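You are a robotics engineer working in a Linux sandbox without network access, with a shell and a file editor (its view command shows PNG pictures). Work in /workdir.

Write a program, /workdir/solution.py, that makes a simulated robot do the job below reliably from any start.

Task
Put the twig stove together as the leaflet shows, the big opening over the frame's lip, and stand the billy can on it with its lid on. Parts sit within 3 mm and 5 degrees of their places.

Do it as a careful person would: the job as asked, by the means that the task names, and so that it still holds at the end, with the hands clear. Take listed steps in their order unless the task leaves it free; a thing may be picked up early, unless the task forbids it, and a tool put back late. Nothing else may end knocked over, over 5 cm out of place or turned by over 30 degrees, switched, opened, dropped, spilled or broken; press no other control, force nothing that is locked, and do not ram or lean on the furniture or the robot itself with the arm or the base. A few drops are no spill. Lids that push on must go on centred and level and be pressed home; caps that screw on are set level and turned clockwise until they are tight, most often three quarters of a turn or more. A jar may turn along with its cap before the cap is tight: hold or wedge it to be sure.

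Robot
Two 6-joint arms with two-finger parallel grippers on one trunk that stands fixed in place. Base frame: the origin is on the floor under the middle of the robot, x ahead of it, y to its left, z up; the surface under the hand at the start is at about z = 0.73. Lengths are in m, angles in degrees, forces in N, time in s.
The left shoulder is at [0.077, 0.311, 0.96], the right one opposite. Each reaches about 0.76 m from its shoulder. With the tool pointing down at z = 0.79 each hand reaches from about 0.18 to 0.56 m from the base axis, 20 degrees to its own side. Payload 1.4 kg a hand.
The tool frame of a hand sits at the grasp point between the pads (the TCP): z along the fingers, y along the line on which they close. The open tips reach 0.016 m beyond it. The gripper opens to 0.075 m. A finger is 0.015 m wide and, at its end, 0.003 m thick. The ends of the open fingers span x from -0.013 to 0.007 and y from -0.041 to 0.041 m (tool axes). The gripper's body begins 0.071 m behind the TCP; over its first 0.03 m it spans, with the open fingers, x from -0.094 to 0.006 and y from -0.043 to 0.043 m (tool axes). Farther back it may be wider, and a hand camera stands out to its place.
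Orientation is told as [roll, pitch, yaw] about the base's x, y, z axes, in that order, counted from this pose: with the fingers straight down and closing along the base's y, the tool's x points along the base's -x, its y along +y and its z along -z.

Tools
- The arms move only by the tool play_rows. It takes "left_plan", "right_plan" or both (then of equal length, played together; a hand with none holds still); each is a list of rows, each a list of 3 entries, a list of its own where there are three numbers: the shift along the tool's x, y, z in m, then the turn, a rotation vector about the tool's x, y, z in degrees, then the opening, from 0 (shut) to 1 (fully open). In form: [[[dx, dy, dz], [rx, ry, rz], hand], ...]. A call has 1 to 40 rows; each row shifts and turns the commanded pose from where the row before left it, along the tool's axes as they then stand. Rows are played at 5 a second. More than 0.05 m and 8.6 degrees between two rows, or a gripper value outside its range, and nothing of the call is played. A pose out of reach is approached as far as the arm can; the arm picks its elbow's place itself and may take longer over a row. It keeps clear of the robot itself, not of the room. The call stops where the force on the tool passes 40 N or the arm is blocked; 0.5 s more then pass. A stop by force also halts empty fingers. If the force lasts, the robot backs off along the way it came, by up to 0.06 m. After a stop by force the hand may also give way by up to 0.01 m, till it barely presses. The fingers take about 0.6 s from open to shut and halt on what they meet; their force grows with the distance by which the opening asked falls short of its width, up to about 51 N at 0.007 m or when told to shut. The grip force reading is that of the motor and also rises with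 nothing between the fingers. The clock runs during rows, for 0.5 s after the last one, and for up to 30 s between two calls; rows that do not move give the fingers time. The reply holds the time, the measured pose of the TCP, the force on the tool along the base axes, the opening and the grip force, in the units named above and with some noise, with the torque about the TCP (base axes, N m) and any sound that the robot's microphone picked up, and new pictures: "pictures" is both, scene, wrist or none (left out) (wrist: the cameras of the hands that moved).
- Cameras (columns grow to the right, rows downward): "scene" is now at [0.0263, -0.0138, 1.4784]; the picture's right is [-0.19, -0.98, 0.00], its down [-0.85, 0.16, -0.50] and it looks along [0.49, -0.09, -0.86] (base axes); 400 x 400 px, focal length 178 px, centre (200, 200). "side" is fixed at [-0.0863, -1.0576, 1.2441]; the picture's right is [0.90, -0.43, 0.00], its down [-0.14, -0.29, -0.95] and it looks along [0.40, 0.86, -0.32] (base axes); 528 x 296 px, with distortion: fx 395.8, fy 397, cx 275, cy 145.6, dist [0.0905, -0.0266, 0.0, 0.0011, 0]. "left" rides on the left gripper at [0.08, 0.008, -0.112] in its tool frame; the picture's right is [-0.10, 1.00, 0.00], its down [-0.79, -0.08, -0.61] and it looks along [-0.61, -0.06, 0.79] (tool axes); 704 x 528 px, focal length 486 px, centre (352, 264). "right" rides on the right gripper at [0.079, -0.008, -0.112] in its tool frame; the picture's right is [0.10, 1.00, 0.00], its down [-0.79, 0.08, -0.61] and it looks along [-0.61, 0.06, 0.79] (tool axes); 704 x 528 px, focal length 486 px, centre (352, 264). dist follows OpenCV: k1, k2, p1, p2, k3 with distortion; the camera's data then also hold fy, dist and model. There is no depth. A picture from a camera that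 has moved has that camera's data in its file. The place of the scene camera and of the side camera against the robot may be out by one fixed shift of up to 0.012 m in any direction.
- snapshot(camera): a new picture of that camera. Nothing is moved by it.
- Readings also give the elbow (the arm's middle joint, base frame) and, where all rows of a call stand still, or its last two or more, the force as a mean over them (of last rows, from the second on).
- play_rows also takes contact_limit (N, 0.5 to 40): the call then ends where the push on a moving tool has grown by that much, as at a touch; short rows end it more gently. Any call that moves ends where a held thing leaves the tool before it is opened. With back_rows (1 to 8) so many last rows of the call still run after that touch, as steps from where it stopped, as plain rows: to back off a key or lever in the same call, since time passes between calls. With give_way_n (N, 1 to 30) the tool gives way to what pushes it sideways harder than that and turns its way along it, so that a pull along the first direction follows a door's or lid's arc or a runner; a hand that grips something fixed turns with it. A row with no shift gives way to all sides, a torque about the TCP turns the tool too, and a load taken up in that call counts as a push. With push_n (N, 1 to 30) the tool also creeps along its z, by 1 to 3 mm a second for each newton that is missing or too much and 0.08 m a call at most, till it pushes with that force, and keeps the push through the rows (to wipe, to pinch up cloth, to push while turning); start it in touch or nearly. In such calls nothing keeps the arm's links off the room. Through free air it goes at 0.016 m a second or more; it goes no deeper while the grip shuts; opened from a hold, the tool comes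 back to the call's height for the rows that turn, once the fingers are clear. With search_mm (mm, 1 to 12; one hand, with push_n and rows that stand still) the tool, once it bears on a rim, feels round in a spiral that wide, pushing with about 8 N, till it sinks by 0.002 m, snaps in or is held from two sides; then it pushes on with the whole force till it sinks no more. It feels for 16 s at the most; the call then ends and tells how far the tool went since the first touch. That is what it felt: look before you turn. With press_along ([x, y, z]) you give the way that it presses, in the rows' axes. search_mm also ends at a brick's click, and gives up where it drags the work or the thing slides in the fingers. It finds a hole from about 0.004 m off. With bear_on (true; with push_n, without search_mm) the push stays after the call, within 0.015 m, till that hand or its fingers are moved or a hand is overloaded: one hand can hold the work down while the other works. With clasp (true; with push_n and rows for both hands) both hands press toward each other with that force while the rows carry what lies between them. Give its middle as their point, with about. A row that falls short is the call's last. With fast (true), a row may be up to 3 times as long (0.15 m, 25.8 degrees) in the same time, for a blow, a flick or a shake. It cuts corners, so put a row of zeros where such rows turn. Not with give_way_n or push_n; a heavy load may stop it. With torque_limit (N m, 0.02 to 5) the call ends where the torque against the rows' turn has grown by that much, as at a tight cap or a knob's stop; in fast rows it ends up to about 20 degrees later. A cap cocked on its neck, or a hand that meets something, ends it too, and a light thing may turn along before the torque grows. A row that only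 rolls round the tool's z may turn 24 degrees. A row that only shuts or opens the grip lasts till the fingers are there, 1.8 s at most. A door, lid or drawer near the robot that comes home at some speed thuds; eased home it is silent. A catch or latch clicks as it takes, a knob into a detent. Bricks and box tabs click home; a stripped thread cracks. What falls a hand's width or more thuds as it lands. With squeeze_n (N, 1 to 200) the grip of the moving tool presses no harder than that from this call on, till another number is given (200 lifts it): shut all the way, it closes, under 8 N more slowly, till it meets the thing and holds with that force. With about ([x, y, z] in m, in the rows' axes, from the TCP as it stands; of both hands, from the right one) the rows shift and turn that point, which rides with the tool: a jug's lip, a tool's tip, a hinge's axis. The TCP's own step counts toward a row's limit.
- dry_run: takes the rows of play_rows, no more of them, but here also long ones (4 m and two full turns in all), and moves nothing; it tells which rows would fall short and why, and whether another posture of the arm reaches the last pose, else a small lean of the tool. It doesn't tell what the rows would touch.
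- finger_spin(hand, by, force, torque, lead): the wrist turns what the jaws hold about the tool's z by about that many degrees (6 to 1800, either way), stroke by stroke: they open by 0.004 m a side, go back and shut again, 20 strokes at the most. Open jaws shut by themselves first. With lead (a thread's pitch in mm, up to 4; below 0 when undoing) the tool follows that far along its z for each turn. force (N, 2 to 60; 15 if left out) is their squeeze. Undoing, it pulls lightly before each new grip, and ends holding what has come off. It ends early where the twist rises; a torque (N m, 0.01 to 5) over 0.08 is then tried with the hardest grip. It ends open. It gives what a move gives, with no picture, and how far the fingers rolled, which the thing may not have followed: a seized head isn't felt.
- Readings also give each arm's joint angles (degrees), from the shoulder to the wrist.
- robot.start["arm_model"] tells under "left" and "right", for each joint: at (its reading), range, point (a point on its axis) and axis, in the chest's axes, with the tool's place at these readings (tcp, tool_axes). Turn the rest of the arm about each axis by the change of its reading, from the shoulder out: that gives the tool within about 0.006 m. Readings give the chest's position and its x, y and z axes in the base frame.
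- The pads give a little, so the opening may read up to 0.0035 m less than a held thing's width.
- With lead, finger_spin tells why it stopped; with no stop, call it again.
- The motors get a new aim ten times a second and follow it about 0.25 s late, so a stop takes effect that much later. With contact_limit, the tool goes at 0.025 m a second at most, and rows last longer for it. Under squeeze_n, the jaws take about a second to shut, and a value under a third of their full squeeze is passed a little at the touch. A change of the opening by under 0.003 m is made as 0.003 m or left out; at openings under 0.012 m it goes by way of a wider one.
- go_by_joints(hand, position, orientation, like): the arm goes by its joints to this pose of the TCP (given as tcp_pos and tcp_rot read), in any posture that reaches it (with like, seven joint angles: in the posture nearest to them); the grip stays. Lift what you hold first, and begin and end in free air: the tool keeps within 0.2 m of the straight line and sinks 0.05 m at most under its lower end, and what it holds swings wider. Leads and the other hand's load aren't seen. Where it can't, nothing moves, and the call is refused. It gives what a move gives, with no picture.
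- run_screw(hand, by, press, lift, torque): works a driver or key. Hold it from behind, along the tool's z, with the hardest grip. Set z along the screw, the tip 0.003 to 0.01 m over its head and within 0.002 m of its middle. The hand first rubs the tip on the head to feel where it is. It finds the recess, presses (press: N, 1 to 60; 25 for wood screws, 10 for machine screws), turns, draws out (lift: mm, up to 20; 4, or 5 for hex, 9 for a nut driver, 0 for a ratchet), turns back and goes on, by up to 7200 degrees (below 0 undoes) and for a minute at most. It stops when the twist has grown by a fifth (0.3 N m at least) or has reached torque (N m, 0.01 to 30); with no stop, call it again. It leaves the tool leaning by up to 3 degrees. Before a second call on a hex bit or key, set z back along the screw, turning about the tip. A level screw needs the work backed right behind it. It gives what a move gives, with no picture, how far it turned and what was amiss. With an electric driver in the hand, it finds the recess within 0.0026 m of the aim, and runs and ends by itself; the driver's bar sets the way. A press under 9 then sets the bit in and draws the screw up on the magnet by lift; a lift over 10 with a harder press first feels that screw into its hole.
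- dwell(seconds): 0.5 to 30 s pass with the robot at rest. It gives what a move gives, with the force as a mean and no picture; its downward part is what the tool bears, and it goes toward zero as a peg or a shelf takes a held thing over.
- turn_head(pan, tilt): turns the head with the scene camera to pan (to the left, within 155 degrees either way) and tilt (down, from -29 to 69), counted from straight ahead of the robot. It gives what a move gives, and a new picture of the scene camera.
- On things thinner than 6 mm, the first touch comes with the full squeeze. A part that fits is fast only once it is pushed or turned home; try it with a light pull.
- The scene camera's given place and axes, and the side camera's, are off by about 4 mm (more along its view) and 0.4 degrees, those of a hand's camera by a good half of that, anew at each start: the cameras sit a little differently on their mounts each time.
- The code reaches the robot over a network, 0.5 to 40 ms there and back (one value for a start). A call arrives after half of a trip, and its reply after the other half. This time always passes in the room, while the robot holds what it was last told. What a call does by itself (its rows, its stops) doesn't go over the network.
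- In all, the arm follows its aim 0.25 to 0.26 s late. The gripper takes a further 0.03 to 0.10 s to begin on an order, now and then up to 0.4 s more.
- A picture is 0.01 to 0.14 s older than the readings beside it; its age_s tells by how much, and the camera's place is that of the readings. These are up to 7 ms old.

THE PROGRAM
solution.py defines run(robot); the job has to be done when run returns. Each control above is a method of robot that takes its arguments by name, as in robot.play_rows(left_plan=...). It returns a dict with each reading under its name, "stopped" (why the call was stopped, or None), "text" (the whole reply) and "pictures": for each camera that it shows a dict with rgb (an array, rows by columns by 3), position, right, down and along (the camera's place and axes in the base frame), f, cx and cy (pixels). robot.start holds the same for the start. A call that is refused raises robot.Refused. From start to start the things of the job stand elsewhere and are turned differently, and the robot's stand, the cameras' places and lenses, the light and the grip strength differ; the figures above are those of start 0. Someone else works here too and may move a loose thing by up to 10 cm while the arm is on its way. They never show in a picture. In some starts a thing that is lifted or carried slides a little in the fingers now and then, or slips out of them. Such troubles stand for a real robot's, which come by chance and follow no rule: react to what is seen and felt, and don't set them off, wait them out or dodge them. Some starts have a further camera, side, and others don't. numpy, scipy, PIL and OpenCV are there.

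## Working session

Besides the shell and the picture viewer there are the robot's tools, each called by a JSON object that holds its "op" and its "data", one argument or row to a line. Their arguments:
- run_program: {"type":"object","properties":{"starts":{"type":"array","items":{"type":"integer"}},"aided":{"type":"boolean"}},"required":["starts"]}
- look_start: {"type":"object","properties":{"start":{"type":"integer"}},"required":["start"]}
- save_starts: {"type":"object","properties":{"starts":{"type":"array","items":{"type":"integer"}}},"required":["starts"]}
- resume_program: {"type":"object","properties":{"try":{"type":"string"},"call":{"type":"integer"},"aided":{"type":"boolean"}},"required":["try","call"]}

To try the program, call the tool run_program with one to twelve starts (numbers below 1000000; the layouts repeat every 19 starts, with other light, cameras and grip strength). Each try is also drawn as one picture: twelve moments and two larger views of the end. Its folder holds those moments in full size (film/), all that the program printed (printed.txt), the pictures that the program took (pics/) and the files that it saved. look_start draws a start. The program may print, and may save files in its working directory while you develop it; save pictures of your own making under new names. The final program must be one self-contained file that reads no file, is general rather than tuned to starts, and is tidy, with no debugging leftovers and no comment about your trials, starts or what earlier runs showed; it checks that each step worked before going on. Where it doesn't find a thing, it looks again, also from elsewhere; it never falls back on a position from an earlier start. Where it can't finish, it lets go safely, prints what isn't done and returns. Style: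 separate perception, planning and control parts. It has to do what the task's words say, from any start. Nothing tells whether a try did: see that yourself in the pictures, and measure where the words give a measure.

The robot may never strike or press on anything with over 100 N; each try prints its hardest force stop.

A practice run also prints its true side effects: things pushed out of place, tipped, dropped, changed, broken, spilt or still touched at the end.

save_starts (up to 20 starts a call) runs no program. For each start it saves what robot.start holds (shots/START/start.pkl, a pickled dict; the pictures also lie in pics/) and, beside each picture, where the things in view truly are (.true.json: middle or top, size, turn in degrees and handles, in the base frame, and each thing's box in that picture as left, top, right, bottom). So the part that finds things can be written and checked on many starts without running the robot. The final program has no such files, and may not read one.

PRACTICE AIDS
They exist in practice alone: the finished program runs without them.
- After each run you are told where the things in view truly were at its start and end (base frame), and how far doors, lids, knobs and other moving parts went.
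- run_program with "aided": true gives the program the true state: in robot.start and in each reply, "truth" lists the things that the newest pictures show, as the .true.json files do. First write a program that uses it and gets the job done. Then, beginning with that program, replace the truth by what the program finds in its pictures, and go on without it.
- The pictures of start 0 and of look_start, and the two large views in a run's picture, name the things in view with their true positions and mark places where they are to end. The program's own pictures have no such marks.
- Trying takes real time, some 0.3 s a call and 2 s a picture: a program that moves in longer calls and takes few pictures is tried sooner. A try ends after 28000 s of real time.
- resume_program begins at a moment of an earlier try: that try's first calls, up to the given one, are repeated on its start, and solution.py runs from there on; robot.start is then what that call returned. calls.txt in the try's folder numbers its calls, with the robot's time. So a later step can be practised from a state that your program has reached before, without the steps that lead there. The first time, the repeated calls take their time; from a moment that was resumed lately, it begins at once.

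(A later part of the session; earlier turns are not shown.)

{"op": "run_program", "data": {
  "starts": [62,130,131,132,133,134,135,136,137,138,139,140],
  "aided": true
}}

```text
start 62: the program ran to its end; ended at 871 s after 470 calls; force stops 0; side effects: none; picture: runs/035_start62/film.png
truly, at the start (base frame, m): stove frame middle [0.578, -0.038, 0.78], turned 129.0 degrees; fire grate middle [0.401, -0.109, 0.749], turned -88.0 degrees; feed plate middle [0.481, 0.231, 0.786], turned -80.0 degrees; vent plate middle [0.53, 0.24, 0.786], turned -80.0 degrees; vent plate middle [0.579, 0.249, 0.786], turned -80.0 degrees; vent plate middle [0.629, 0.258, 0.786], turned -80.0 degrees; pot bar middle [0.349, 0.046, 0.747], turned -96.0 degrees; pot bar middle [0.391, 0.042, 0.747], turned -96.0 degrees; billy can middle [0.554, -0.241, 0.764], turned -106.0 degrees; billy lid middle [0.406, -0.257, 0.745], turned 93.0 degrees; flower head middle [0.357, 0.46, 0.738], turned -95.0 degrees; flower head middle [0.357, 0.525, 0.738], turned -86.0 degrees; flower head middle [0.42, 0.46, 0.738], turned -86.0 degrees; flower head middle [0.42, 0.525, 0.738], turned 93.0 degrees; flower head middle [0.483, 0.46, 0.738], turned 93.0 degrees; flower head middle [0.483, 0.525, 0.738], turned -95.0 degrees
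truly, at the end (base frame, m): stove frame middle [0.511, 0.038, 0.78], turned 104.0 degrees; fire grate middle [0.494, 0.034, 0.761], turned -76.0 degrees; feed plate middle [0.544, 0.046, 0.792], turned -76.0 degrees; vent plate middle [0.506, -0.017, 0.792], turned 14.0 degrees; vent plate middle [0.481, 0.084, 0.792], turned 14.0 degrees; vent plate middle [0.444, 0.021, 0.792], turned -76.0 degrees; pot bar middle [0.517, 0.04, 0.843], turned -76.0 degrees; pot bar middle [0.471, 0.027, 0.843], turned -76.0 degrees; billy can middle [0.488, 0.053, 0.892], turned 104.0 degrees; billy lid middle [0.494, 0.034, 0.934], turned -162.0 degrees; flower head middle [0.357, 0.46, 0.738], turned -95.0 degrees; flower head middle [0.357, 0.525, 0.738], turned -86.0 degrees; flower head middle [0.42, 0.46, 0.738], turned -86.0 degrees; flower head middle [0.42, 0.525, 0.738], turned 93.0 degrees; flower head middle [0.483, 0.46, 0.738], turned 93.0 degrees; flower head middle [0.483, 0.525, 0.738], turned -95.0 degrees
The stove is built.

start 130: the program ran to its end; ended at 1262 s after 603 calls; force stops 0; side effects: none; picture: runs/035_start130/film.png
truly, at the start (base frame, m): stove frame middle [0.648, 0.09, 0.78], turned -84.0 degrees; fire grate middle [0.478, -0.074, 0.749], turned -50.0 degrees; feed plate middle [0.446, 0.271, 0.786], turned -83.0 degrees; vent plate middle [0.495, 0.277, 0.786], turned -83.0 degrees; vent plate middle [0.545, 0.283, 0.786], turned -83.0 degrees; vent plate middle [0.595, 0.289, 0.786], turned -83.0 degrees; pot bar middle [0.414, 0.115, 0.747], turned -102.0 degrees; pot bar middle [0.455, 0.106, 0.747], turned -102.0 degrees; billy can middle [0.671, -0.091, 0.764], turned -136.0 degrees; billy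 lid middle [0.509, -0.219, 0.745], turned 87.0 degrees; flower head middle [0.407, 0.51, 0.738], turned -95.0 degrees; bar rest middle [0.434, 0.11, 0.738], turned -102.0 degrees; flower head middle [0.407, 0.575, 0.738], turned -86.0 degrees; flower head middle [0.47, 0.51, 0.738], turned -86.0 degrees; flower head middle [0.47, 0.575, 0.738], turned 93.0 degrees; flower head middle [0.533, 0.51, 0.738], turned 93.0 degrees
truly, at the end (base frame, m): stove frame middle [0.526, -0.023, 0.78], turned 100.0 degrees; fire grate middle [0.508, -0.027, 0.761], turned -80.0 degrees; feed plate middle [0.56, -0.018, 0.792], turned -80.0 degrees; vent plate middle [0.499, 0.025, 0.792], turned 10.0 degrees; vent plate middle [0.517, -0.078, 0.792], turned 10.0 degrees; vent plate middle [0.458, -0.035, 0.792], turned -80.0 degrees; pot bar middle [0.485, -0.032, 0.843], turned -80.0 degrees; pot bar middle [0.532, -0.023, 0.843], turned -80.0 degrees; billy can middle [0.504, -0.006, 0.892], turned 100.0 degrees; billy lid middle [0.506, -0.026, 0.934], turned 129.0 degrees; flower head middle [0.407, 0.51, 0.738], turned -95.0 degrees; flower head middle [0.407, 0.575, 0.738], turned -86.0 degrees; flower head middle [0.47, 0.51, 0.738], turned -86.0 degrees; flower head middle [0.47, 0.575, 0.738], turned 93.0 degrees; plate holder middle [0.523, 0.28, 0.741], turned -83.0 degrees; flower head middle [0.533, 0.51, 0.738], turned 93.0 degrees
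Setback: the fingers did not get round the vent plate.
Setback: the left arm was stopped (stopped in row 2 (left hand): the held thing left the tool; the commanded pose is now the measured one).
Setback: no arm can take the billy can to its place.
Setback: no arm can take the billy can to its place.
Setback: no arm can take the billy can to its place.
Setback: no arm can take the billy can to its place.
The stove is built.

start 131: the program ran to its end; ended at 938 s after 489 calls; force stops 0; side effects: none; picture: runs/035_start131/film.png
truly, at the start (base frame, m): stove frame middle [0.514, -0.027, 0.78], turned 178.0 degrees; fire grate middle [0.347, -0.188, 0.749], turned 27.0 degrees; feed plate middle [0.374, 0.141, 0.786], turned -79.0 degrees; vent plate middle [0.423, 0.151, 0.786], turned -79.0 degrees; vent plate middle [0.472, 0.161, 0.786], turned -79.0 degrees; vent plate middle [0.521, 0.171, 0.786], turned -79.0 degrees; pot bar middle [0.309, -0.035, 0.747], turned -61.0 degrees; pot bar middle [0.346, -0.015, 0.747], turned -61.0 degrees; billy can middle [0.511, -0.207, 0.764], turned 79.0 degrees; billy lid middle [0.327, -0.355, 0.745], turned -79.0 degrees; flower head middle [0.307, 0.425, 0.738], turned -86.0 degrees; bar rest middle [0.327, -0.025, 0.738], turned -61.0 degrees; flower head middle [0.307, 0.36, 0.738], turned -95.0 degrees; flower head middle [0.37, 0.425, 0.738], turned 93.0 degrees; cell tray middle [0.355, 0.565, 0.739], turned -92.0 degrees; flower head middle [0.37, 0.36, 0.738], turned -86.0 degrees
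truly, at the end (base frame, m): stove frame middle [0.49, 0.005, 0.78], turned 106.0 degrees; fire grate middle [0.472, 0.0, 0.761], turned 106.0 degrees; feed plate middle [0.523, 0.015, 0.792], turned -74.0 degrees; vent plate middle [0.487, -0.05, 0.792], turned -164.0 degrees; vent plate middle [0.423, -0.014, 0.792], turned -74.0 degrees; vent plate middle [0.458, 0.05, 0.792], turned 16.0 degrees; pot bar middle [0.45, -0.007, 0.843], turned 106.0 degrees; pot bar middle [0.495, 0.008, 0.843], turned -74.0 degrees; billy can middle [0.467, 0.021, 0.892], turned 107.0 degrees; billy lid middle [0.472, 0.001, 0.934], turned -84.0 degrees; flower head middle [0.307, 0.425, 0.738], turned -86.0 degrees; flower head middle [0.307, 0.36, 0.738], turned -95.0 degrees; flower head middle [0.37, 0.425, 0.738], turned 93.0 degrees; flower head middle [0.37, 0.36, 0.738], turned -86.0 degrees; flower head middle [0.433, 0.425, 0.738], turned -95.0 degrees; flower head middle [0.433, 0.36, 0.738], turned 93.0 degrees
Setback: the right arm was stopped (stopped in row 9 (right hand): the held thing left the tool; the commanded pose is now the measured one).
Setback: the lid is not where it was.
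The stove is built.

start 132: the program ran to its end; ended at 2128 s after 605 calls; force stops 0; side effects: none; picture: runs/035_start132/film.png
truly, at the start (base frame, m): stove frame middle [0.579, 0.037, 0.78], turned 63.0 degrees; fire grate middle [0.393, -0.081, 0.749], turned -100.0 degrees; feed plate middle [0.455, 0.227, 0.786], turned -67.0 degrees; vent plate middle [0.501, 0.247, 0.786], turned -67.0 degrees; vent plate middle [0.547, 0.267, 0.786], turned -67.0 degrees; vent plate middle [0.593, 0.287, 0.786], turned -67.0 degrees; pot bar middle [0.359, 0.076, 0.747], turned -86.0 degrees; pot bar middle [0.401, 0.078, 0.747], turned -86.0 degrees; billy can middle [0.538, -0.236, 0.764], turned 87.0 degrees; billy lid middle [0.395, -0.232, 0.745], turned -56.0 degrees; flower head middle [0.357, 0.46, 0.738], turned -95.0 degrees; flower head middle [0.357, 0.525, 0.738], turned -86.0 degrees; flower head middle [0.42, 0.46, 0.738], turned -86.0 degrees; flower head middle [0.42, 0.525, 0.738], turned 93.0 degrees; flower head middle [0.483, 0.46, 0.738], turned 93.0 degrees; flower head middle [0.483, 0.525, 0.738], turned -95.0 degrees
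truly, at the end (base frame, m): stove frame middle [0.527, 0.04, 0.78], turned 100.0 degrees; fire grate middle [0.51, 0.038, 0.761], turned -79.0 degrees; feed plate middle [0.561, 0.047, 0.792], turned -80.0 degrees; vent plate middle [0.5, 0.089, 0.792], turned 10.0 degrees; vent plate middle [0.519, -0.014, 0.792], turned 10.0 degrees; vent plate middle [0.459, 0.028, 0.792], turned -80.0 degrees; pot bar middle [0.486, 0.032, 0.843], turned -79.0 degrees; pot bar middle [0.534, 0.042, 0.843], turned -79.0 degrees; billy can middle [0.442, -0.122, 0.764], turned 86.0 degrees; billy lid middle [0.395, -0.232, 0.745], turned -56.0 degrees; flower head middle [0.357, 0.46, 0.738], turned -95.0 degrees; flower head middle [0.357, 0.525, 0.738], turned -86.0 degrees; flower head middle [0.42, 0.46, 0.738], turned -86.0 degrees; drier end middle [0.592, 0.442, 0.828], turned -90.0 degrees; drier end middle [0.592, 0.498, 0.828], turned 90.0 degrees; cell tray middle [0.405, 0.665, 0.739], turned -92.0 degrees
Setback: no arm can take the pot bar to its place.
Setback: no arm can take the pot bar to its place.
Setback: no arm can take the pot bar to its place.
Setback: no arm can take the pot bar to its place.
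Setback: no arm can take the pot bar to its place.
Setback: no arm can take the pot bar to its place.
Setback: no arm can take the pot bar to its place.
Setback: no arm can take the pot bar to its place.
Setback: no arm can take the pot bar to its place.
Setback: no arm can take the pot bar to its place.
Setback: no arm can take the pot bar to its place.
Setback: no arm can take the pot bar to its place.
Setback: no arm can take the pot bar to its place.
Setback: no arm can take the pot bar to its place.
Setback: no arm can take the pot bar to its place.
Setback: no arm can take the pot bar to its place.
Setback: no arm can take the pot bar to its place.
Setback: no arm can take the pot bar to its place.
Setback: no arm can take the pot bar to its place.
Setback: no arm can take the pot bar to its place.
Setback: no arm can take the pot bar to its place.
Setback: no arm can take the pot bar to its place.
Setback: no arm can take the pot bar to its place.
Setback: no arm can take the pot bar to its place.
Setback: no arm can take the pot bar to its place.
Setback: no arm can take the pot bar to its place.
Setback: no arm can take the pot bar to its place.
Setback: no arm can take the pot bar to its place.
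Setback: no arm can take the pot bar to its place.
Setback: no arm can take the pot bar to its place.
Setback: no arm can take the pot bar to its place.
Setback: no arm can take the pot bar to its place.
Setback: no arm can take the pot bar to its place.
Setback: no arm can take the pot bar to its place.
Setback: no arm can take the pot bar to its place.
Setback: no arm can take the pot bar to its place.
Setback: no arm can take the pot bar to its place.
Setback: no arm can take the pot bar to its place.
Not done; not in place: pot bar, billy can, lid.

start 133: the program ran to its end; ended at 883 s after 471 calls; force stops 0; side effects: none; picture: runs/035_start133/film.png
truly, at the start (base frame, m): stove frame middle [0.543, -0.038, 0.78], turned -68.0 degrees; fire grate middle [0.346, -0.157, 0.749], turned -138.0 degrees; feed plate middle [0.433, 0.131, 0.786], turned -72.0 degrees; vent plate middle [0.48, 0.147, 0.786], turned -72.0 degrees; vent plate middle [0.528, 0.162, 0.786], turned -72.0 degrees; vent plate middle [0.575, 0.178, 0.786], turned -72.0 degrees; pot bar middle [0.3, 0.054, 0.747], turned -101.0 degrees; pot bar middle [0.341, 0.046, 0.747], turned -101.0 degrees; billy can middle [0.528, -0.247, 0.764], turned -173.0 degrees; billy lid middle [0.383, -0.311, 0.745], turned -171.0 degrees; flower head middle [0.307, 0.475, 0.738], turned -86.0 degrees; flower head middle [0.307, 0.41, 0.738], turned -95.0 degrees; flower head middle [0.37, 0.475, 0.738], turned 93.0 degrees; flower head middle [0.37, 0.41, 0.738], turned -86.0 degrees; flower head middle [0.433, 0.475, 0.738], turned -95.0 degrees; flower head middle [0.433, 0.41, 0.738], turned 93.0 degrees
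truly, at the end (base frame, m): stove frame middle [0.443, -0.007, 0.78], turned -80.0 degrees; fire grate middle [0.46, -0.002, 0.761], turned -80.0 degrees; feed plate middle [0.41, -0.012, 0.792], turned -80.0 degrees; vent plate middle [0.47, -0.055, 0.792], turned 10.0 degrees; vent plate middle [0.452, 0.048, 0.792], turned 10.0 degrees; vent plate middle [0.512, 0.006, 0.792], turned -80.0 degrees; pot bar middle [0.437, -0.007, 0.843], turned -80.0 degrees; pot bar middle [0.484, 0.0, 0.843], turned -80.0 degrees; billy can middle [0.464, -0.023, 0.892], turned -81.0 degrees; billy lid middle [0.461, -0.003, 0.934], turned -110.0 degrees; flower head middle [0.307, 0.41, 0.738], turned -95.0 degrees; flower head middle [0.307, 0.475, 0.738], turned -86.0 degrees; flower head middle [0.37, 0.41, 0.738], turned -86.0 degrees; flower head middle [0.37, 0.475, 0.738], turned 93.0 degrees; flower head middle [0.433, 0.41, 0.738], turned 93.0 degrees; flower head middle [0.433, 0.475, 0.738], turned -95.0 degrees
Setback: the grate is not seated.
The stove is built.

start 134: the program ran to its end; ended at 915 s after 452 calls; force stops 0; side effects: none; picture: runs/035_start134/film.png
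truly, at the start (base frame, m): stove frame middle [0.602, -0.042, 0.78], turned -71.0 degrees; fire grate middle [0.372, -0.22, 0.749], turned -97.0 degrees; feed plate middle [0.381, 0.174, 0.786], turned -106.0 degrees; vent plate middle [0.429, 0.161, 0.786], turned -106.0 degrees; vent plate middle [0.477, 0.147, 0.786], turned -106.0 degrees; vent plate middle [0.525, 0.134, 0.786], turned -106.0 degrees; pot bar middle [0.365, -0.094, 0.747], turned -58.0 degrees; pot bar middle [0.4, -0.072, 0.747], turned -58.0 degrees; billy can middle [0.541, -0.258, 0.764], turned 110.0 degrees; billy lid middle [0.365, -0.361, 0.745], turned -128.0 degrees; bar rest middle [0.383, -0.083, 0.738], turned -58.0 degrees; plate holder middle [0.455, 0.154, 0.741], turned -106.0 degrees; flower head middle [0.357, 0.36, 0.738], turned -95.0 degrees; flower head middle [0.42, 0.36, 0.738], turned -86.0 degrees; flower head middle [0.483, 0.36, 0.738], turned 93.0 degrees; drier end middle [0.592, 0.342, 0.828], turned -90.0 degrees
truly, at the end (base frame, m): stove frame middle [0.513, -0.032, 0.78], turned -154.0 degrees; fire grate middle [0.521, -0.046, 0.761], turned -154.0 degrees; feed plate middle [0.498, -0.001, 0.792], turned -154.0 degrees; vent plate middle [0.544, -0.095, 0.792], turned -154.0 degrees; vent plate middle [0.474, -0.071, 0.792], turned 116.0 degrees; vent plate middle [0.567, -0.025, 0.792], turned -64.0 degrees; pot bar middle [0.531, -0.07, 0.843], turned 26.0 degrees; pot bar middle [0.51, -0.026, 0.843], turned -154.0 degrees; billy can middle [0.502, -0.057, 0.892], turned -154.0 degrees; billy lid middle [0.52, -0.047, 0.934], turned -140.0 degrees; flower head middle [0.357, 0.425, 0.738], turned -86.0 degrees; flower head middle [0.357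, 0.36, 0.738], turned -95.0 degrees; cell tray middle [0.405, 0.565, 0.739], turned -92.0 degrees; drier end middle [0.592, 0.398, 0.828], turned 90.0 degrees; drier end middle [0.592, 0.342, 0.828], turned -90.0 degrees; end holder middle [0.592, 0.37, 0.743], turned -90.0 degrees
The stove is built.

start 135: the program ran to its end; ended at 1029 s after 598 calls; force stops 0; side effects: none; picture: runs/035_start135/film.png
truly, at the start (base frame, m): stove frame middle [0.602, 0.02, 0.78], turned -77.0 degrees; fire grate middle [0.387, -0.097, 0.749], turned -93.0 degrees; feed plate middle [0.483, 0.241, 0.786], turned -76.0 degrees; vent plate middle [0.531, 0.253, 0.786], turned -76.0 degrees; vent plate middle [0.58, 0.265, 0.786], turned -76.0 degrees; vent plate middle [0.628, 0.277, 0.786], turned -76.0 degrees; pot bar middle [0.362, 0.162, 0.747], turned -89.0 degrees; pot bar middle [0.404, 0.163, 0.747], turned -89.0 degrees; billy can middle [0.522, -0.181, 0.764], turned 103.0 degrees; billy lid middle [0.368, -0.251, 0.745], turned -112.0 degrees; bar rest middle [0.383, 0.162, 0.738], turned -89.0 degrees; plate holder middle [0.558, 0.26, 0.741], turned -76.0 degrees; flower head middle [0.357, 0.46, 0.738], turned -95.0 degrees; flower head middle [0.42, 0.46, 0.738], turned -86.0 degrees; flower head middle [0.483, 0.46, 0.738], turned 93.0 degrees; drier end middle [0.592, 0.442, 0.828], turned -90.0 degrees
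truly, at the end (base frame, m): stove frame middle [0.474, 0.039, 0.78], turned -76.0 degrees; fire grate middle [0.492, 0.044, 0.761], turned -76.0 degrees; feed plate middle [0.442, 0.031, 0.792], turned -76.0 degrees; vent plate middle [0.542, 0.056, 0.792], turned -76.0 degrees; vent plate middle [0.505, -0.007, 0.792], turned 14.0 degrees; vent plate middle [0.48, 0.094, 0.792], turned 14.0 degrees; pot bar middle [0.469, 0.037, 0.843], turned -76.0 degrees; pot bar middle [0.516, 0.049, 0.843], turned -76.0 degrees; billy can middle [0.495, 0.023, 0.892], turned -77.0 degrees; billy lid middle [0.49, 0.043, 0.934], turned -68.0 degrees; flower head middle [0.357, 0.46, 0.738], turned -95.0 degrees; flower head middle [0.357, 0.525, 0.738], turned -86.0 degrees; flower head middle [0.42, 0.46, 0.738], turned -86.0 degrees; flower head middle [0.483, 0.46, 0.738], turned 93.0 degrees; drier end middle [0.592, 0.442, 0.828], turned -90.0 degrees; drier end middle [0.592, 0.498, 0.828], turned 90.0 degrees
Setback: the feed plate does not go in.
Setback: the feed plate does not go in.
The stove is built.

start 136: the program ran to its end; ended at 930 s after 484 calls; force stops 0; side effects: none; picture: runs/035_start136/film.png
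truly, at the start (base frame, m): stove frame middle [0.527, 0.087, 0.78], turned -88.0 degrees; fire grate middle [0.358, -0.127, 0.749], turned 48.0 degrees; feed plate middle [0.407, 0.263, 0.786], turned -101.0 degrees; vent plate middle [0.456, 0.254, 0.786], turned -101.0 degrees; vent plate middle [0.505, 0.245, 0.786], turned -101.0 degrees; vent plate middle [0.554, 0.236, 0.786], turned -101.0 degrees; pot bar middle [0.358, 0.068, 0.747], turned -64.0 degrees; pot bar middle [0.396, 0.086, 0.747], turned -64.0 degrees; billy can middle [0.568, -0.109, 0.764], turned 76.0 degrees; billy lid middle [0.371, -0.281, 0.745], turned 174.0 degrees; flower head middle [0.307, 0.525, 0.738], turned -86.0 degrees; flower head middle [0.307, 0.46, 0.738], turned -95.0 degrees; flower head middle [0.37, 0.525, 0.738], turned 93.0 degrees; flower head middle [0.37, 0.46, 0.738], turned -86.0 degrees; bar rest middle [0.377, 0.077, 0.738], turned -64.0 degrees; flower head middle [0.433, 0.525, 0.738], turned -95.0 degrees
truly, at the end (base frame, m): stove frame middle [0.48, 0.008, 0.78], turned -74.0 degrees; fire grate middle [0.497, 0.014, 0.761], turned 106.0 degrees; feed plate middle [0.447, -0.001, 0.792], turned -74.0 degrees; vent plate middle [0.547, 0.028, 0.792], turned 106.0 degrees; vent plate middle [0.512, -0.037, 0.792], turned -164.0 degrees; vent plate middle [0.483, 0.063, 0.792], turned -164.0 degrees; pot bar middle [0.475, 0.007, 0.843], turned -74.0 degrees; pot bar middle [0.52, 0.02, 0.843], turned -74.0 degrees; billy can middle [0.503, -0.007, 0.892], turned -74.0 degrees; billy lid middle [0.498, 0.014, 0.934], turned -142.0 degrees; flower head middle [0.307, 0.46, 0.738], turned -95.0 degrees; flower head middle [0.307, 0.525, 0.738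], turned -86.0 degrees; flower head middle [0.37, 0.525, 0.738], turned 93.0 degrees; drier end middle [0.542, 0.442, 0.828], turned -90.0 degrees; drier end middle [0.542, 0.498, 0.828], turned 90.0 degrees; cell tray middle [0.355, 0.665, 0.739], turned -92.0 degrees
Setback: the frame is not where it was.
The stove is built.

start 137: the program ran to its end; ended at 1481 s after 804 calls; force stops 0; side effects: none; picture: runs/035_start137/film.png
truly, at the start (base frame, m): stove frame middle [0.517, 0.102, 0.78], turned 98.0 degrees; fire grate middle [0.351, -0.074, 0.749], turned 7.0 degrees; feed plate middle [0.469, 0.298, 0.786], turned -80.0 degrees; vent plate middle [0.518, 0.306, 0.786], turned -80.0 degrees; vent plate middle [0.567, 0.315, 0.786], turned -80.0 degrees; vent plate middle [0.616, 0.323, 0.786], turned -80.0 degrees; pot bar middle [0.313, 0.094, 0.747], turned -112.0 degrees; pot bar middle [0.352, 0.078, 0.747], turned -112.0 degrees; billy can middle [0.572, -0.128, 0.764], turned 106.0 degrees; billy lid middle [0.344, -0.207, 0.745], turned -93.0 degrees; flower head middle [0.307, 0.51, 0.738], turned -95.0 degrees; flower head middle [0.307, 0.575, 0.738], turned -86.0 degrees; flower head middle [0.37, 0.51, 0.738], turned -86.0 degrees; bar rest middle [0.332, 0.086, 0.738], turned -112.0 degrees; flower head middle [0.37, 0.575, 0.738], turned 93.0 degrees; flower head middle [0.433, 0.51, 0.738], turned 93.0 degrees
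truly, at the end (base frame, m): stove frame middle [0.517, 0.102, 0.78], turned 98.0 degrees; fire grate middle [0.499, 0.099, 0.761], turned 98.0 degrees; feed plate middle [0.551, 0.106, 0.792], turned -82.0 degrees; vent plate middle [0.492, 0.151, 0.792], turned 8.0 degrees; vent plate middle [0.447, 0.091, 0.792], turned -82.0 degrees; vent plate middle [0.507, 0.048, 0.792], turned 8.0 degrees; pot bar middle [0.476, 0.095, 0.843], turned -82.0 degrees; pot bar middle [0.523, 0.103, 0.843], turned -82.0 degrees; billy can middle [0.497, 0.12, 0.892], turned 98.0 degrees; billy lid middle [0.501, 0.099, 0.934], turned -73.0 degrees; flower head middle [0.307, 0.51, 0.738], turned -95.0 degrees; flower head middle [0.37, 0.51, 0.738], turned -86.0 degrees; flower head middle [0.307, 0.575, 0.738], turned -86.0 degrees; flower head middle [0.433, 0.51, 0.738], turned 93.0 degrees; flower head middle [0.37, 0.575, 0.738], turned 93.0 degrees; drier end middle [0.542, 0.492, 0.828], turned -90.0 degrees
The stove is built.

start 138: the program ran to its end; ended at 883 s after 451 calls; force stops 0; side effects: none; picture: runs/035_start138/film.png
truly, at the start (base frame, m): stove frame middle [0.578, -0.038, 0.78], turned 129.0 degrees; fire grate middle [0.401, -0.109, 0.749], turned -88.0 degrees; feed plate middle [0.481, 0.231, 0.786], turned -80.0 degrees; vent plate middle [0.53, 0.24, 0.786], turned -80.0 degrees; vent plate middle [0.579, 0.249, 0.786], turned -80.0 degrees; vent plate middle [0.629, 0.258, 0.786], turned -80.0 degrees; pot bar middle [0.349, 0.046, 0.747], turned -96.0 degrees; pot bar middle [0.391, 0.042, 0.747], turned -96.0 degrees; billy can middle [0.554, -0.241, 0.764], turned -106.0 degrees; billy lid middle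 [0.406, -0.257, 0.745], turned 93.0 degrees; bar rest middle [0.37, 0.044, 0.738], turned -96.0 degrees; flower head middle [0.357, 0.46, 0.738], turned -95.0 degrees; flower head middle [0.357, 0.525, 0.738], turned -86.0 degrees; flower head middle [0.42, 0.46, 0.738], turned -86.0 degrees; flower head middle [0.42, 0.525, 0.738], turned 93.0 degrees; flower head middle [0.483, 0.46, 0.738], turned 93.0 degrees
truly, at the end (base frame, m): stove frame middle [0.513, 0.035, 0.78], turned 104.0 degrees; fire grate middle [0.496, 0.032, 0.761], turned -76.0 degrees; feed plate middle [0.546, 0.044, 0.792], turned -76.0 degrees; vent plate middle [0.508, -0.019, 0.792], turned 14.0 degrees; vent plate middle [0.484, 0.082, 0.792], turned 14.0 degrees; vent plate middle [0.446, 0.019, 0.792], turned -76.0 degrees; pot bar middle [0.52, 0.037, 0.843], turned -76.0 degrees; pot bar middle [0.473, 0.027, 0.843], turned -76.0 degrees; billy can middle [0.491, 0.051, 0.892], turned 103.0 degrees; billy lid middle [0.495, 0.031, 0.934], turned 176.0 degrees; flower head middle [0.357, 0.46, 0.738], turned -95.0 degrees; flower head middle [0.357, 0.525, 0.738], turned -86.0 degrees; flower head middle [0.42, 0.46, 0.738], turned -86.0 degrees; flower head middle [0.42, 0.525, 0.738], turned 93.0 degrees; flower head middle [0.483, 0.46, 0.738], turned 93.0 degrees; flower head middle [0.483, 0.525, 0.738], turned -95.0 degrees
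The stove is built.

start 139: the program ran to its end; ended at 858 s after 455 calls; force stops 0; side effects: none; picture: runs/035_start139/film.png
truly, at the start (base frame, m): stove frame middle [0.532, -0.053, 0.78], turned -80.0 degrees; fire grate middle [0.375, -0.254, 0.749], turned 66.0 degrees; feed plate middle [0.474, 0.194, 0.786], turned -128.0 degrees; vent plate middle [0.513, 0.163, 0.786], turned -128.0 degrees; vent plate middle [0.552, 0.132, 0.786], turned -128.0 degrees; vent plate middle [0.592, 0.102, 0.786], turned -128.0 degrees; pot bar middle [0.354, -0.079, 0.747], turned -79.0 degrees; pot bar middle [0.395, -0.071, 0.747], turned -79.0 degrees; billy can middle [0.511, -0.249, 0.764], turned -91.0 degrees; billy lid middle [0.479, -0.394, 0.745], turned 77.0 degrees; flower head middle [0.307, 0.425, 0.738], turned -86.0 degrees; flower head middle [0.307, 0.36, 0.738], turned -95.0 degrees; flower head middle [0.37, 0.425, 0.738], turned 93.0 degrees; bar rest middle [0.374, -0.075, 0.738], turned -79.0 degrees; flower head middle [0.37, 0.36, 0.738], turned -86.0 degrees; cell tray middle [0.355, 0.565, 0.739], turned -92.0 degrees
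truly, at the end (base frame, m): stove frame middle [0.492, -0.029, 0.78], turned -130.0 degrees; fire grate middle [0.506, -0.04, 0.761], turned 50.0 degrees; feed plate middle [0.466, -0.008, 0.792], turned -130.0 degrees; vent plate middle [0.473, -0.08, 0.792], turned 140.0 degrees; vent plate middle [0.546, -0.074, 0.792], turned -130.0 degrees; vent plate middle [0.539, 0.0, 0.792], turned 140.0 degrees; pot bar middle [0.487, -0.025, 0.843], turned -130.0 degrees; pot bar middle [0.524, -0.056, 0.843], turned -130.0 degrees; billy can middle [0.494, -0.055, 0.892], turned -130.0 degrees; billy lid middle [0.506, -0.039, 0.934], turned 89.0 degrees; flower head middle [0.307, 0.425, 0.738], turned -86.0 degrees; flower head middle [0.307, 0.36, 0.738], turned -95.0 degrees; flower head middle [0.37, 0.425, 0.738], turned 93.0 degrees; flower head middle [0.37, 0.36, 0.738], turned -86.0 degrees; flower head middle [0.433, 0.425, 0.738], turned -95.0 degrees; flower head middle [0.433, 0.36, 0.738], turned 93.0 degrees
The stove is built.

start 140: the program ran to its end; ended at 835 s after 399 calls; force stops 0; side effects: none; picture: runs/035_start140/film.png
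truly, at the start (base frame, m): stove frame middle [0.528, 0.004, 0.78], turned -146.0 degrees; fire grate middle [0.431, -0.194, 0.749], turned -66.0 degrees; feed plate middle [0.425, 0.195, 0.786], turned -87.0 degrees; vent plate middle [0.475, 0.198, 0.786], turned -87.0 degrees; vent plate middle [0.525, 0.2, 0.786], turned -87.0 degrees; vent plate middle [0.575, 0.203, 0.786], turned -87.0 degrees; pot bar middle [0.305, 0.003, 0.747], turned -79.0 degrees; pot bar middle [0.346, 0.012, 0.747], turned -79.0 degrees; billy can middle [0.589, -0.193, 0.764], turned 174.0 degrees; billy lid middle [0.44, -0.324, 0.745], turned 5.0 degrees; bar rest middle [0.325, 0.008, 0.738], turned -79.0 degrees; flower head middle [0.307, 0.475, 0.738], turned -86.0 degrees; flower head middle [0.307, 0.41, 0.738], turned -95.0 degrees; flower head middle [0.37, 0.475, 0.738], turned 93.0 degrees; flower head middle [0.37, 0.41, 0.738], turned -86.0 degrees; cell tray middle [0.355, 0.615, 0.739], turned -92.0 degrees
truly, at the end (base frame, m): stove frame middle [0.451, 0.029, 0.78], turned -170.0 degrees; fire grate middle [0.454, 0.011, 0.761], turned 10.0 degrees; feed plate middle [0.445, 0.062, 0.792], turned 10.0 degrees; vent plate middle [0.463, -0.041, 0.792], turned 10.0 degrees; vent plate middle [0.404, 0.002, 0.792], turned -80.0 degrees; vent plate middle [0.506, 0.019, 0.792], turned -80.0 degrees; pot bar middle [0.3, 0.002, 0.747], turned -79.0 degrees; pot bar middle [0.604, -0.026, 0.733], turned 44.0 degrees; billy can middle [0.589, -0.193, 0.764], turned 174.0 degrees; billy lid middle [0.44, -0.324, 0.745], turned 5.0 degrees; flower head middle [0.307, 0.41, 0.738], turned -95.0 degrees; flower head middle [0.307, 0.475, 0.738], turned -86.0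 degrees; bar rest middle [0.321, 0.006, 0.738], turned -79.0 degrees; stove leaflet middle [0.793, -0.028, 0.863], turned -84.0 degrees; drier end middle [0.542, 0.448, 0.828], turned 90.0 degrees; drier end middle [0.542, 0.392, 0.828], turned -90.0 degrees
 to the other hand.
Setback: the pot bar cannot be passed to the other hand.
Setback: the pot bar cannot be passed to the other hand.
Setback: the pot bar cannot be passed to the other hand.
Setback: the pot bar cannot be passed to the other hand.
Setback: the pot bar cannot be passed to the other hand.
Setback: the pot bar cannot be passed to the other hand.
Setback: the pot bar cannot be passed to the other hand.
Setback: the pot bar cannot be passed to the other hand.
Setback: the pot bar cannot be passed to the other hand.
Setback: the pot bar cannot be passed to the other hand.
Setback: the pot bar cannot be passed to the other hand.
Setback: the pot bar cannot be passed to the other hand.
Setback: the pot bar cannot be passed to the other hand.
Setback: the pot bar cannot be passed to the other hand.
Setback: the pot bar cannot be passed to the other hand.
Setback: the pot bar cannot be passed to the other hand.
Setback: the pot bar cannot be passed to the other hand.
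Setback: the pot bar cannot be passed to the other hand.
Setback: the pot bar cannot be passed to the other hand.
Setback: the pot bar cannot be passed to the other hand.
Setback: the pot bar cannot be passed to the other hand.
Setback: the pot bar cannot be passed to the other hand.
Setback: the pot bar cannot be passed to the other hand.
Setback: the pot bar cannot be passed to the other hand.
Setback: the pot bar cannot be passed to the other hand.
Setback: the pot bar cannot be passed to the other hand.
Setback: the pot bar cannot be passed to the other hand.
Setback: the pot bar cannot be passed to the other hand.
Setback: the pot bar cannot be passed to the other hand.
Setback: the pot bar cannot be passed to the other hand.
Setback: the pot bar cannot be passed to the other hand.
Setback: the pot bar cannot be passed to the other hand.
Setback: the pot bar cannot be passed to the other hand.
Setback: the pot bar cannot be passed to the other hand.
Setback: the pot bar cannot be passed to the other hand.
Setback: the pot bar cannot be passed to the other hand.
Setback: the pot bar cannot be passed to the other hand.
Setback: the pot bar cannot be passed to the other hand.
Setback: the pot bar cannot be passed to the other hand.
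Setback: the pot bar cannot be passed to the other hand.
Setback: the right arm was stopped (stopped in row 9 (right hand): the held thing left the tool; the commanded pose is now the measured one).
Not done; not in place: pot bar, pot bar, billy can, lid.
```

```bash
cd /workdir; ls; wc -l src/*; ls runs | tail -20; cat dev/s.sh
```

```text
__pycache__
build.sh
dev
pics
runs
shots
solution.py
src
src_v1
src_v2
src_v3
src_v4
src_v5
src_v6
src_v7
src_v8
start0
tab.py
trace.txt
v
   113 src/01_geometry.py
   114 src/02_kinematics.py
   203 src/03_shapes.py
   191 src/04_vision.py
    57 src/05_survey.py
   335 src/06_world.py
   120 src/06x_fallen.py
   540 src/07_plan.py
   117 src/07x_rescue.py
   249 src/08_control.py
   704 src/09_job.py
  2743 total
033_start91
033_start92
034_start120
034_start121
034_start62
034_start66
034_start67
034_start91
035_start130
035_start131
035_start132
035_start133
035_start134
035_start135
035_start136
035_start137
035_start138
035_start139
035_start140
035_start62
#!/bin/sh
# short log
grep -E "^Setb|^Try|^Not|^Could|^The|!!|TRUE move|^ *[0-9]+  (pick|place|slide|take_up|after|hand_over|handed|nudge|SEATED|relocate|put_back|take_off|inspect|measure|leave|find|end)|^ *[0-9]+   = err|Traceback|Error|width|found|likeliest" /workdir/runs/$1/trace.txt | cut -c1-${2:-150} | awk '/= err/{l=$0;next} {if(l)print l; l=""; print}'
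```

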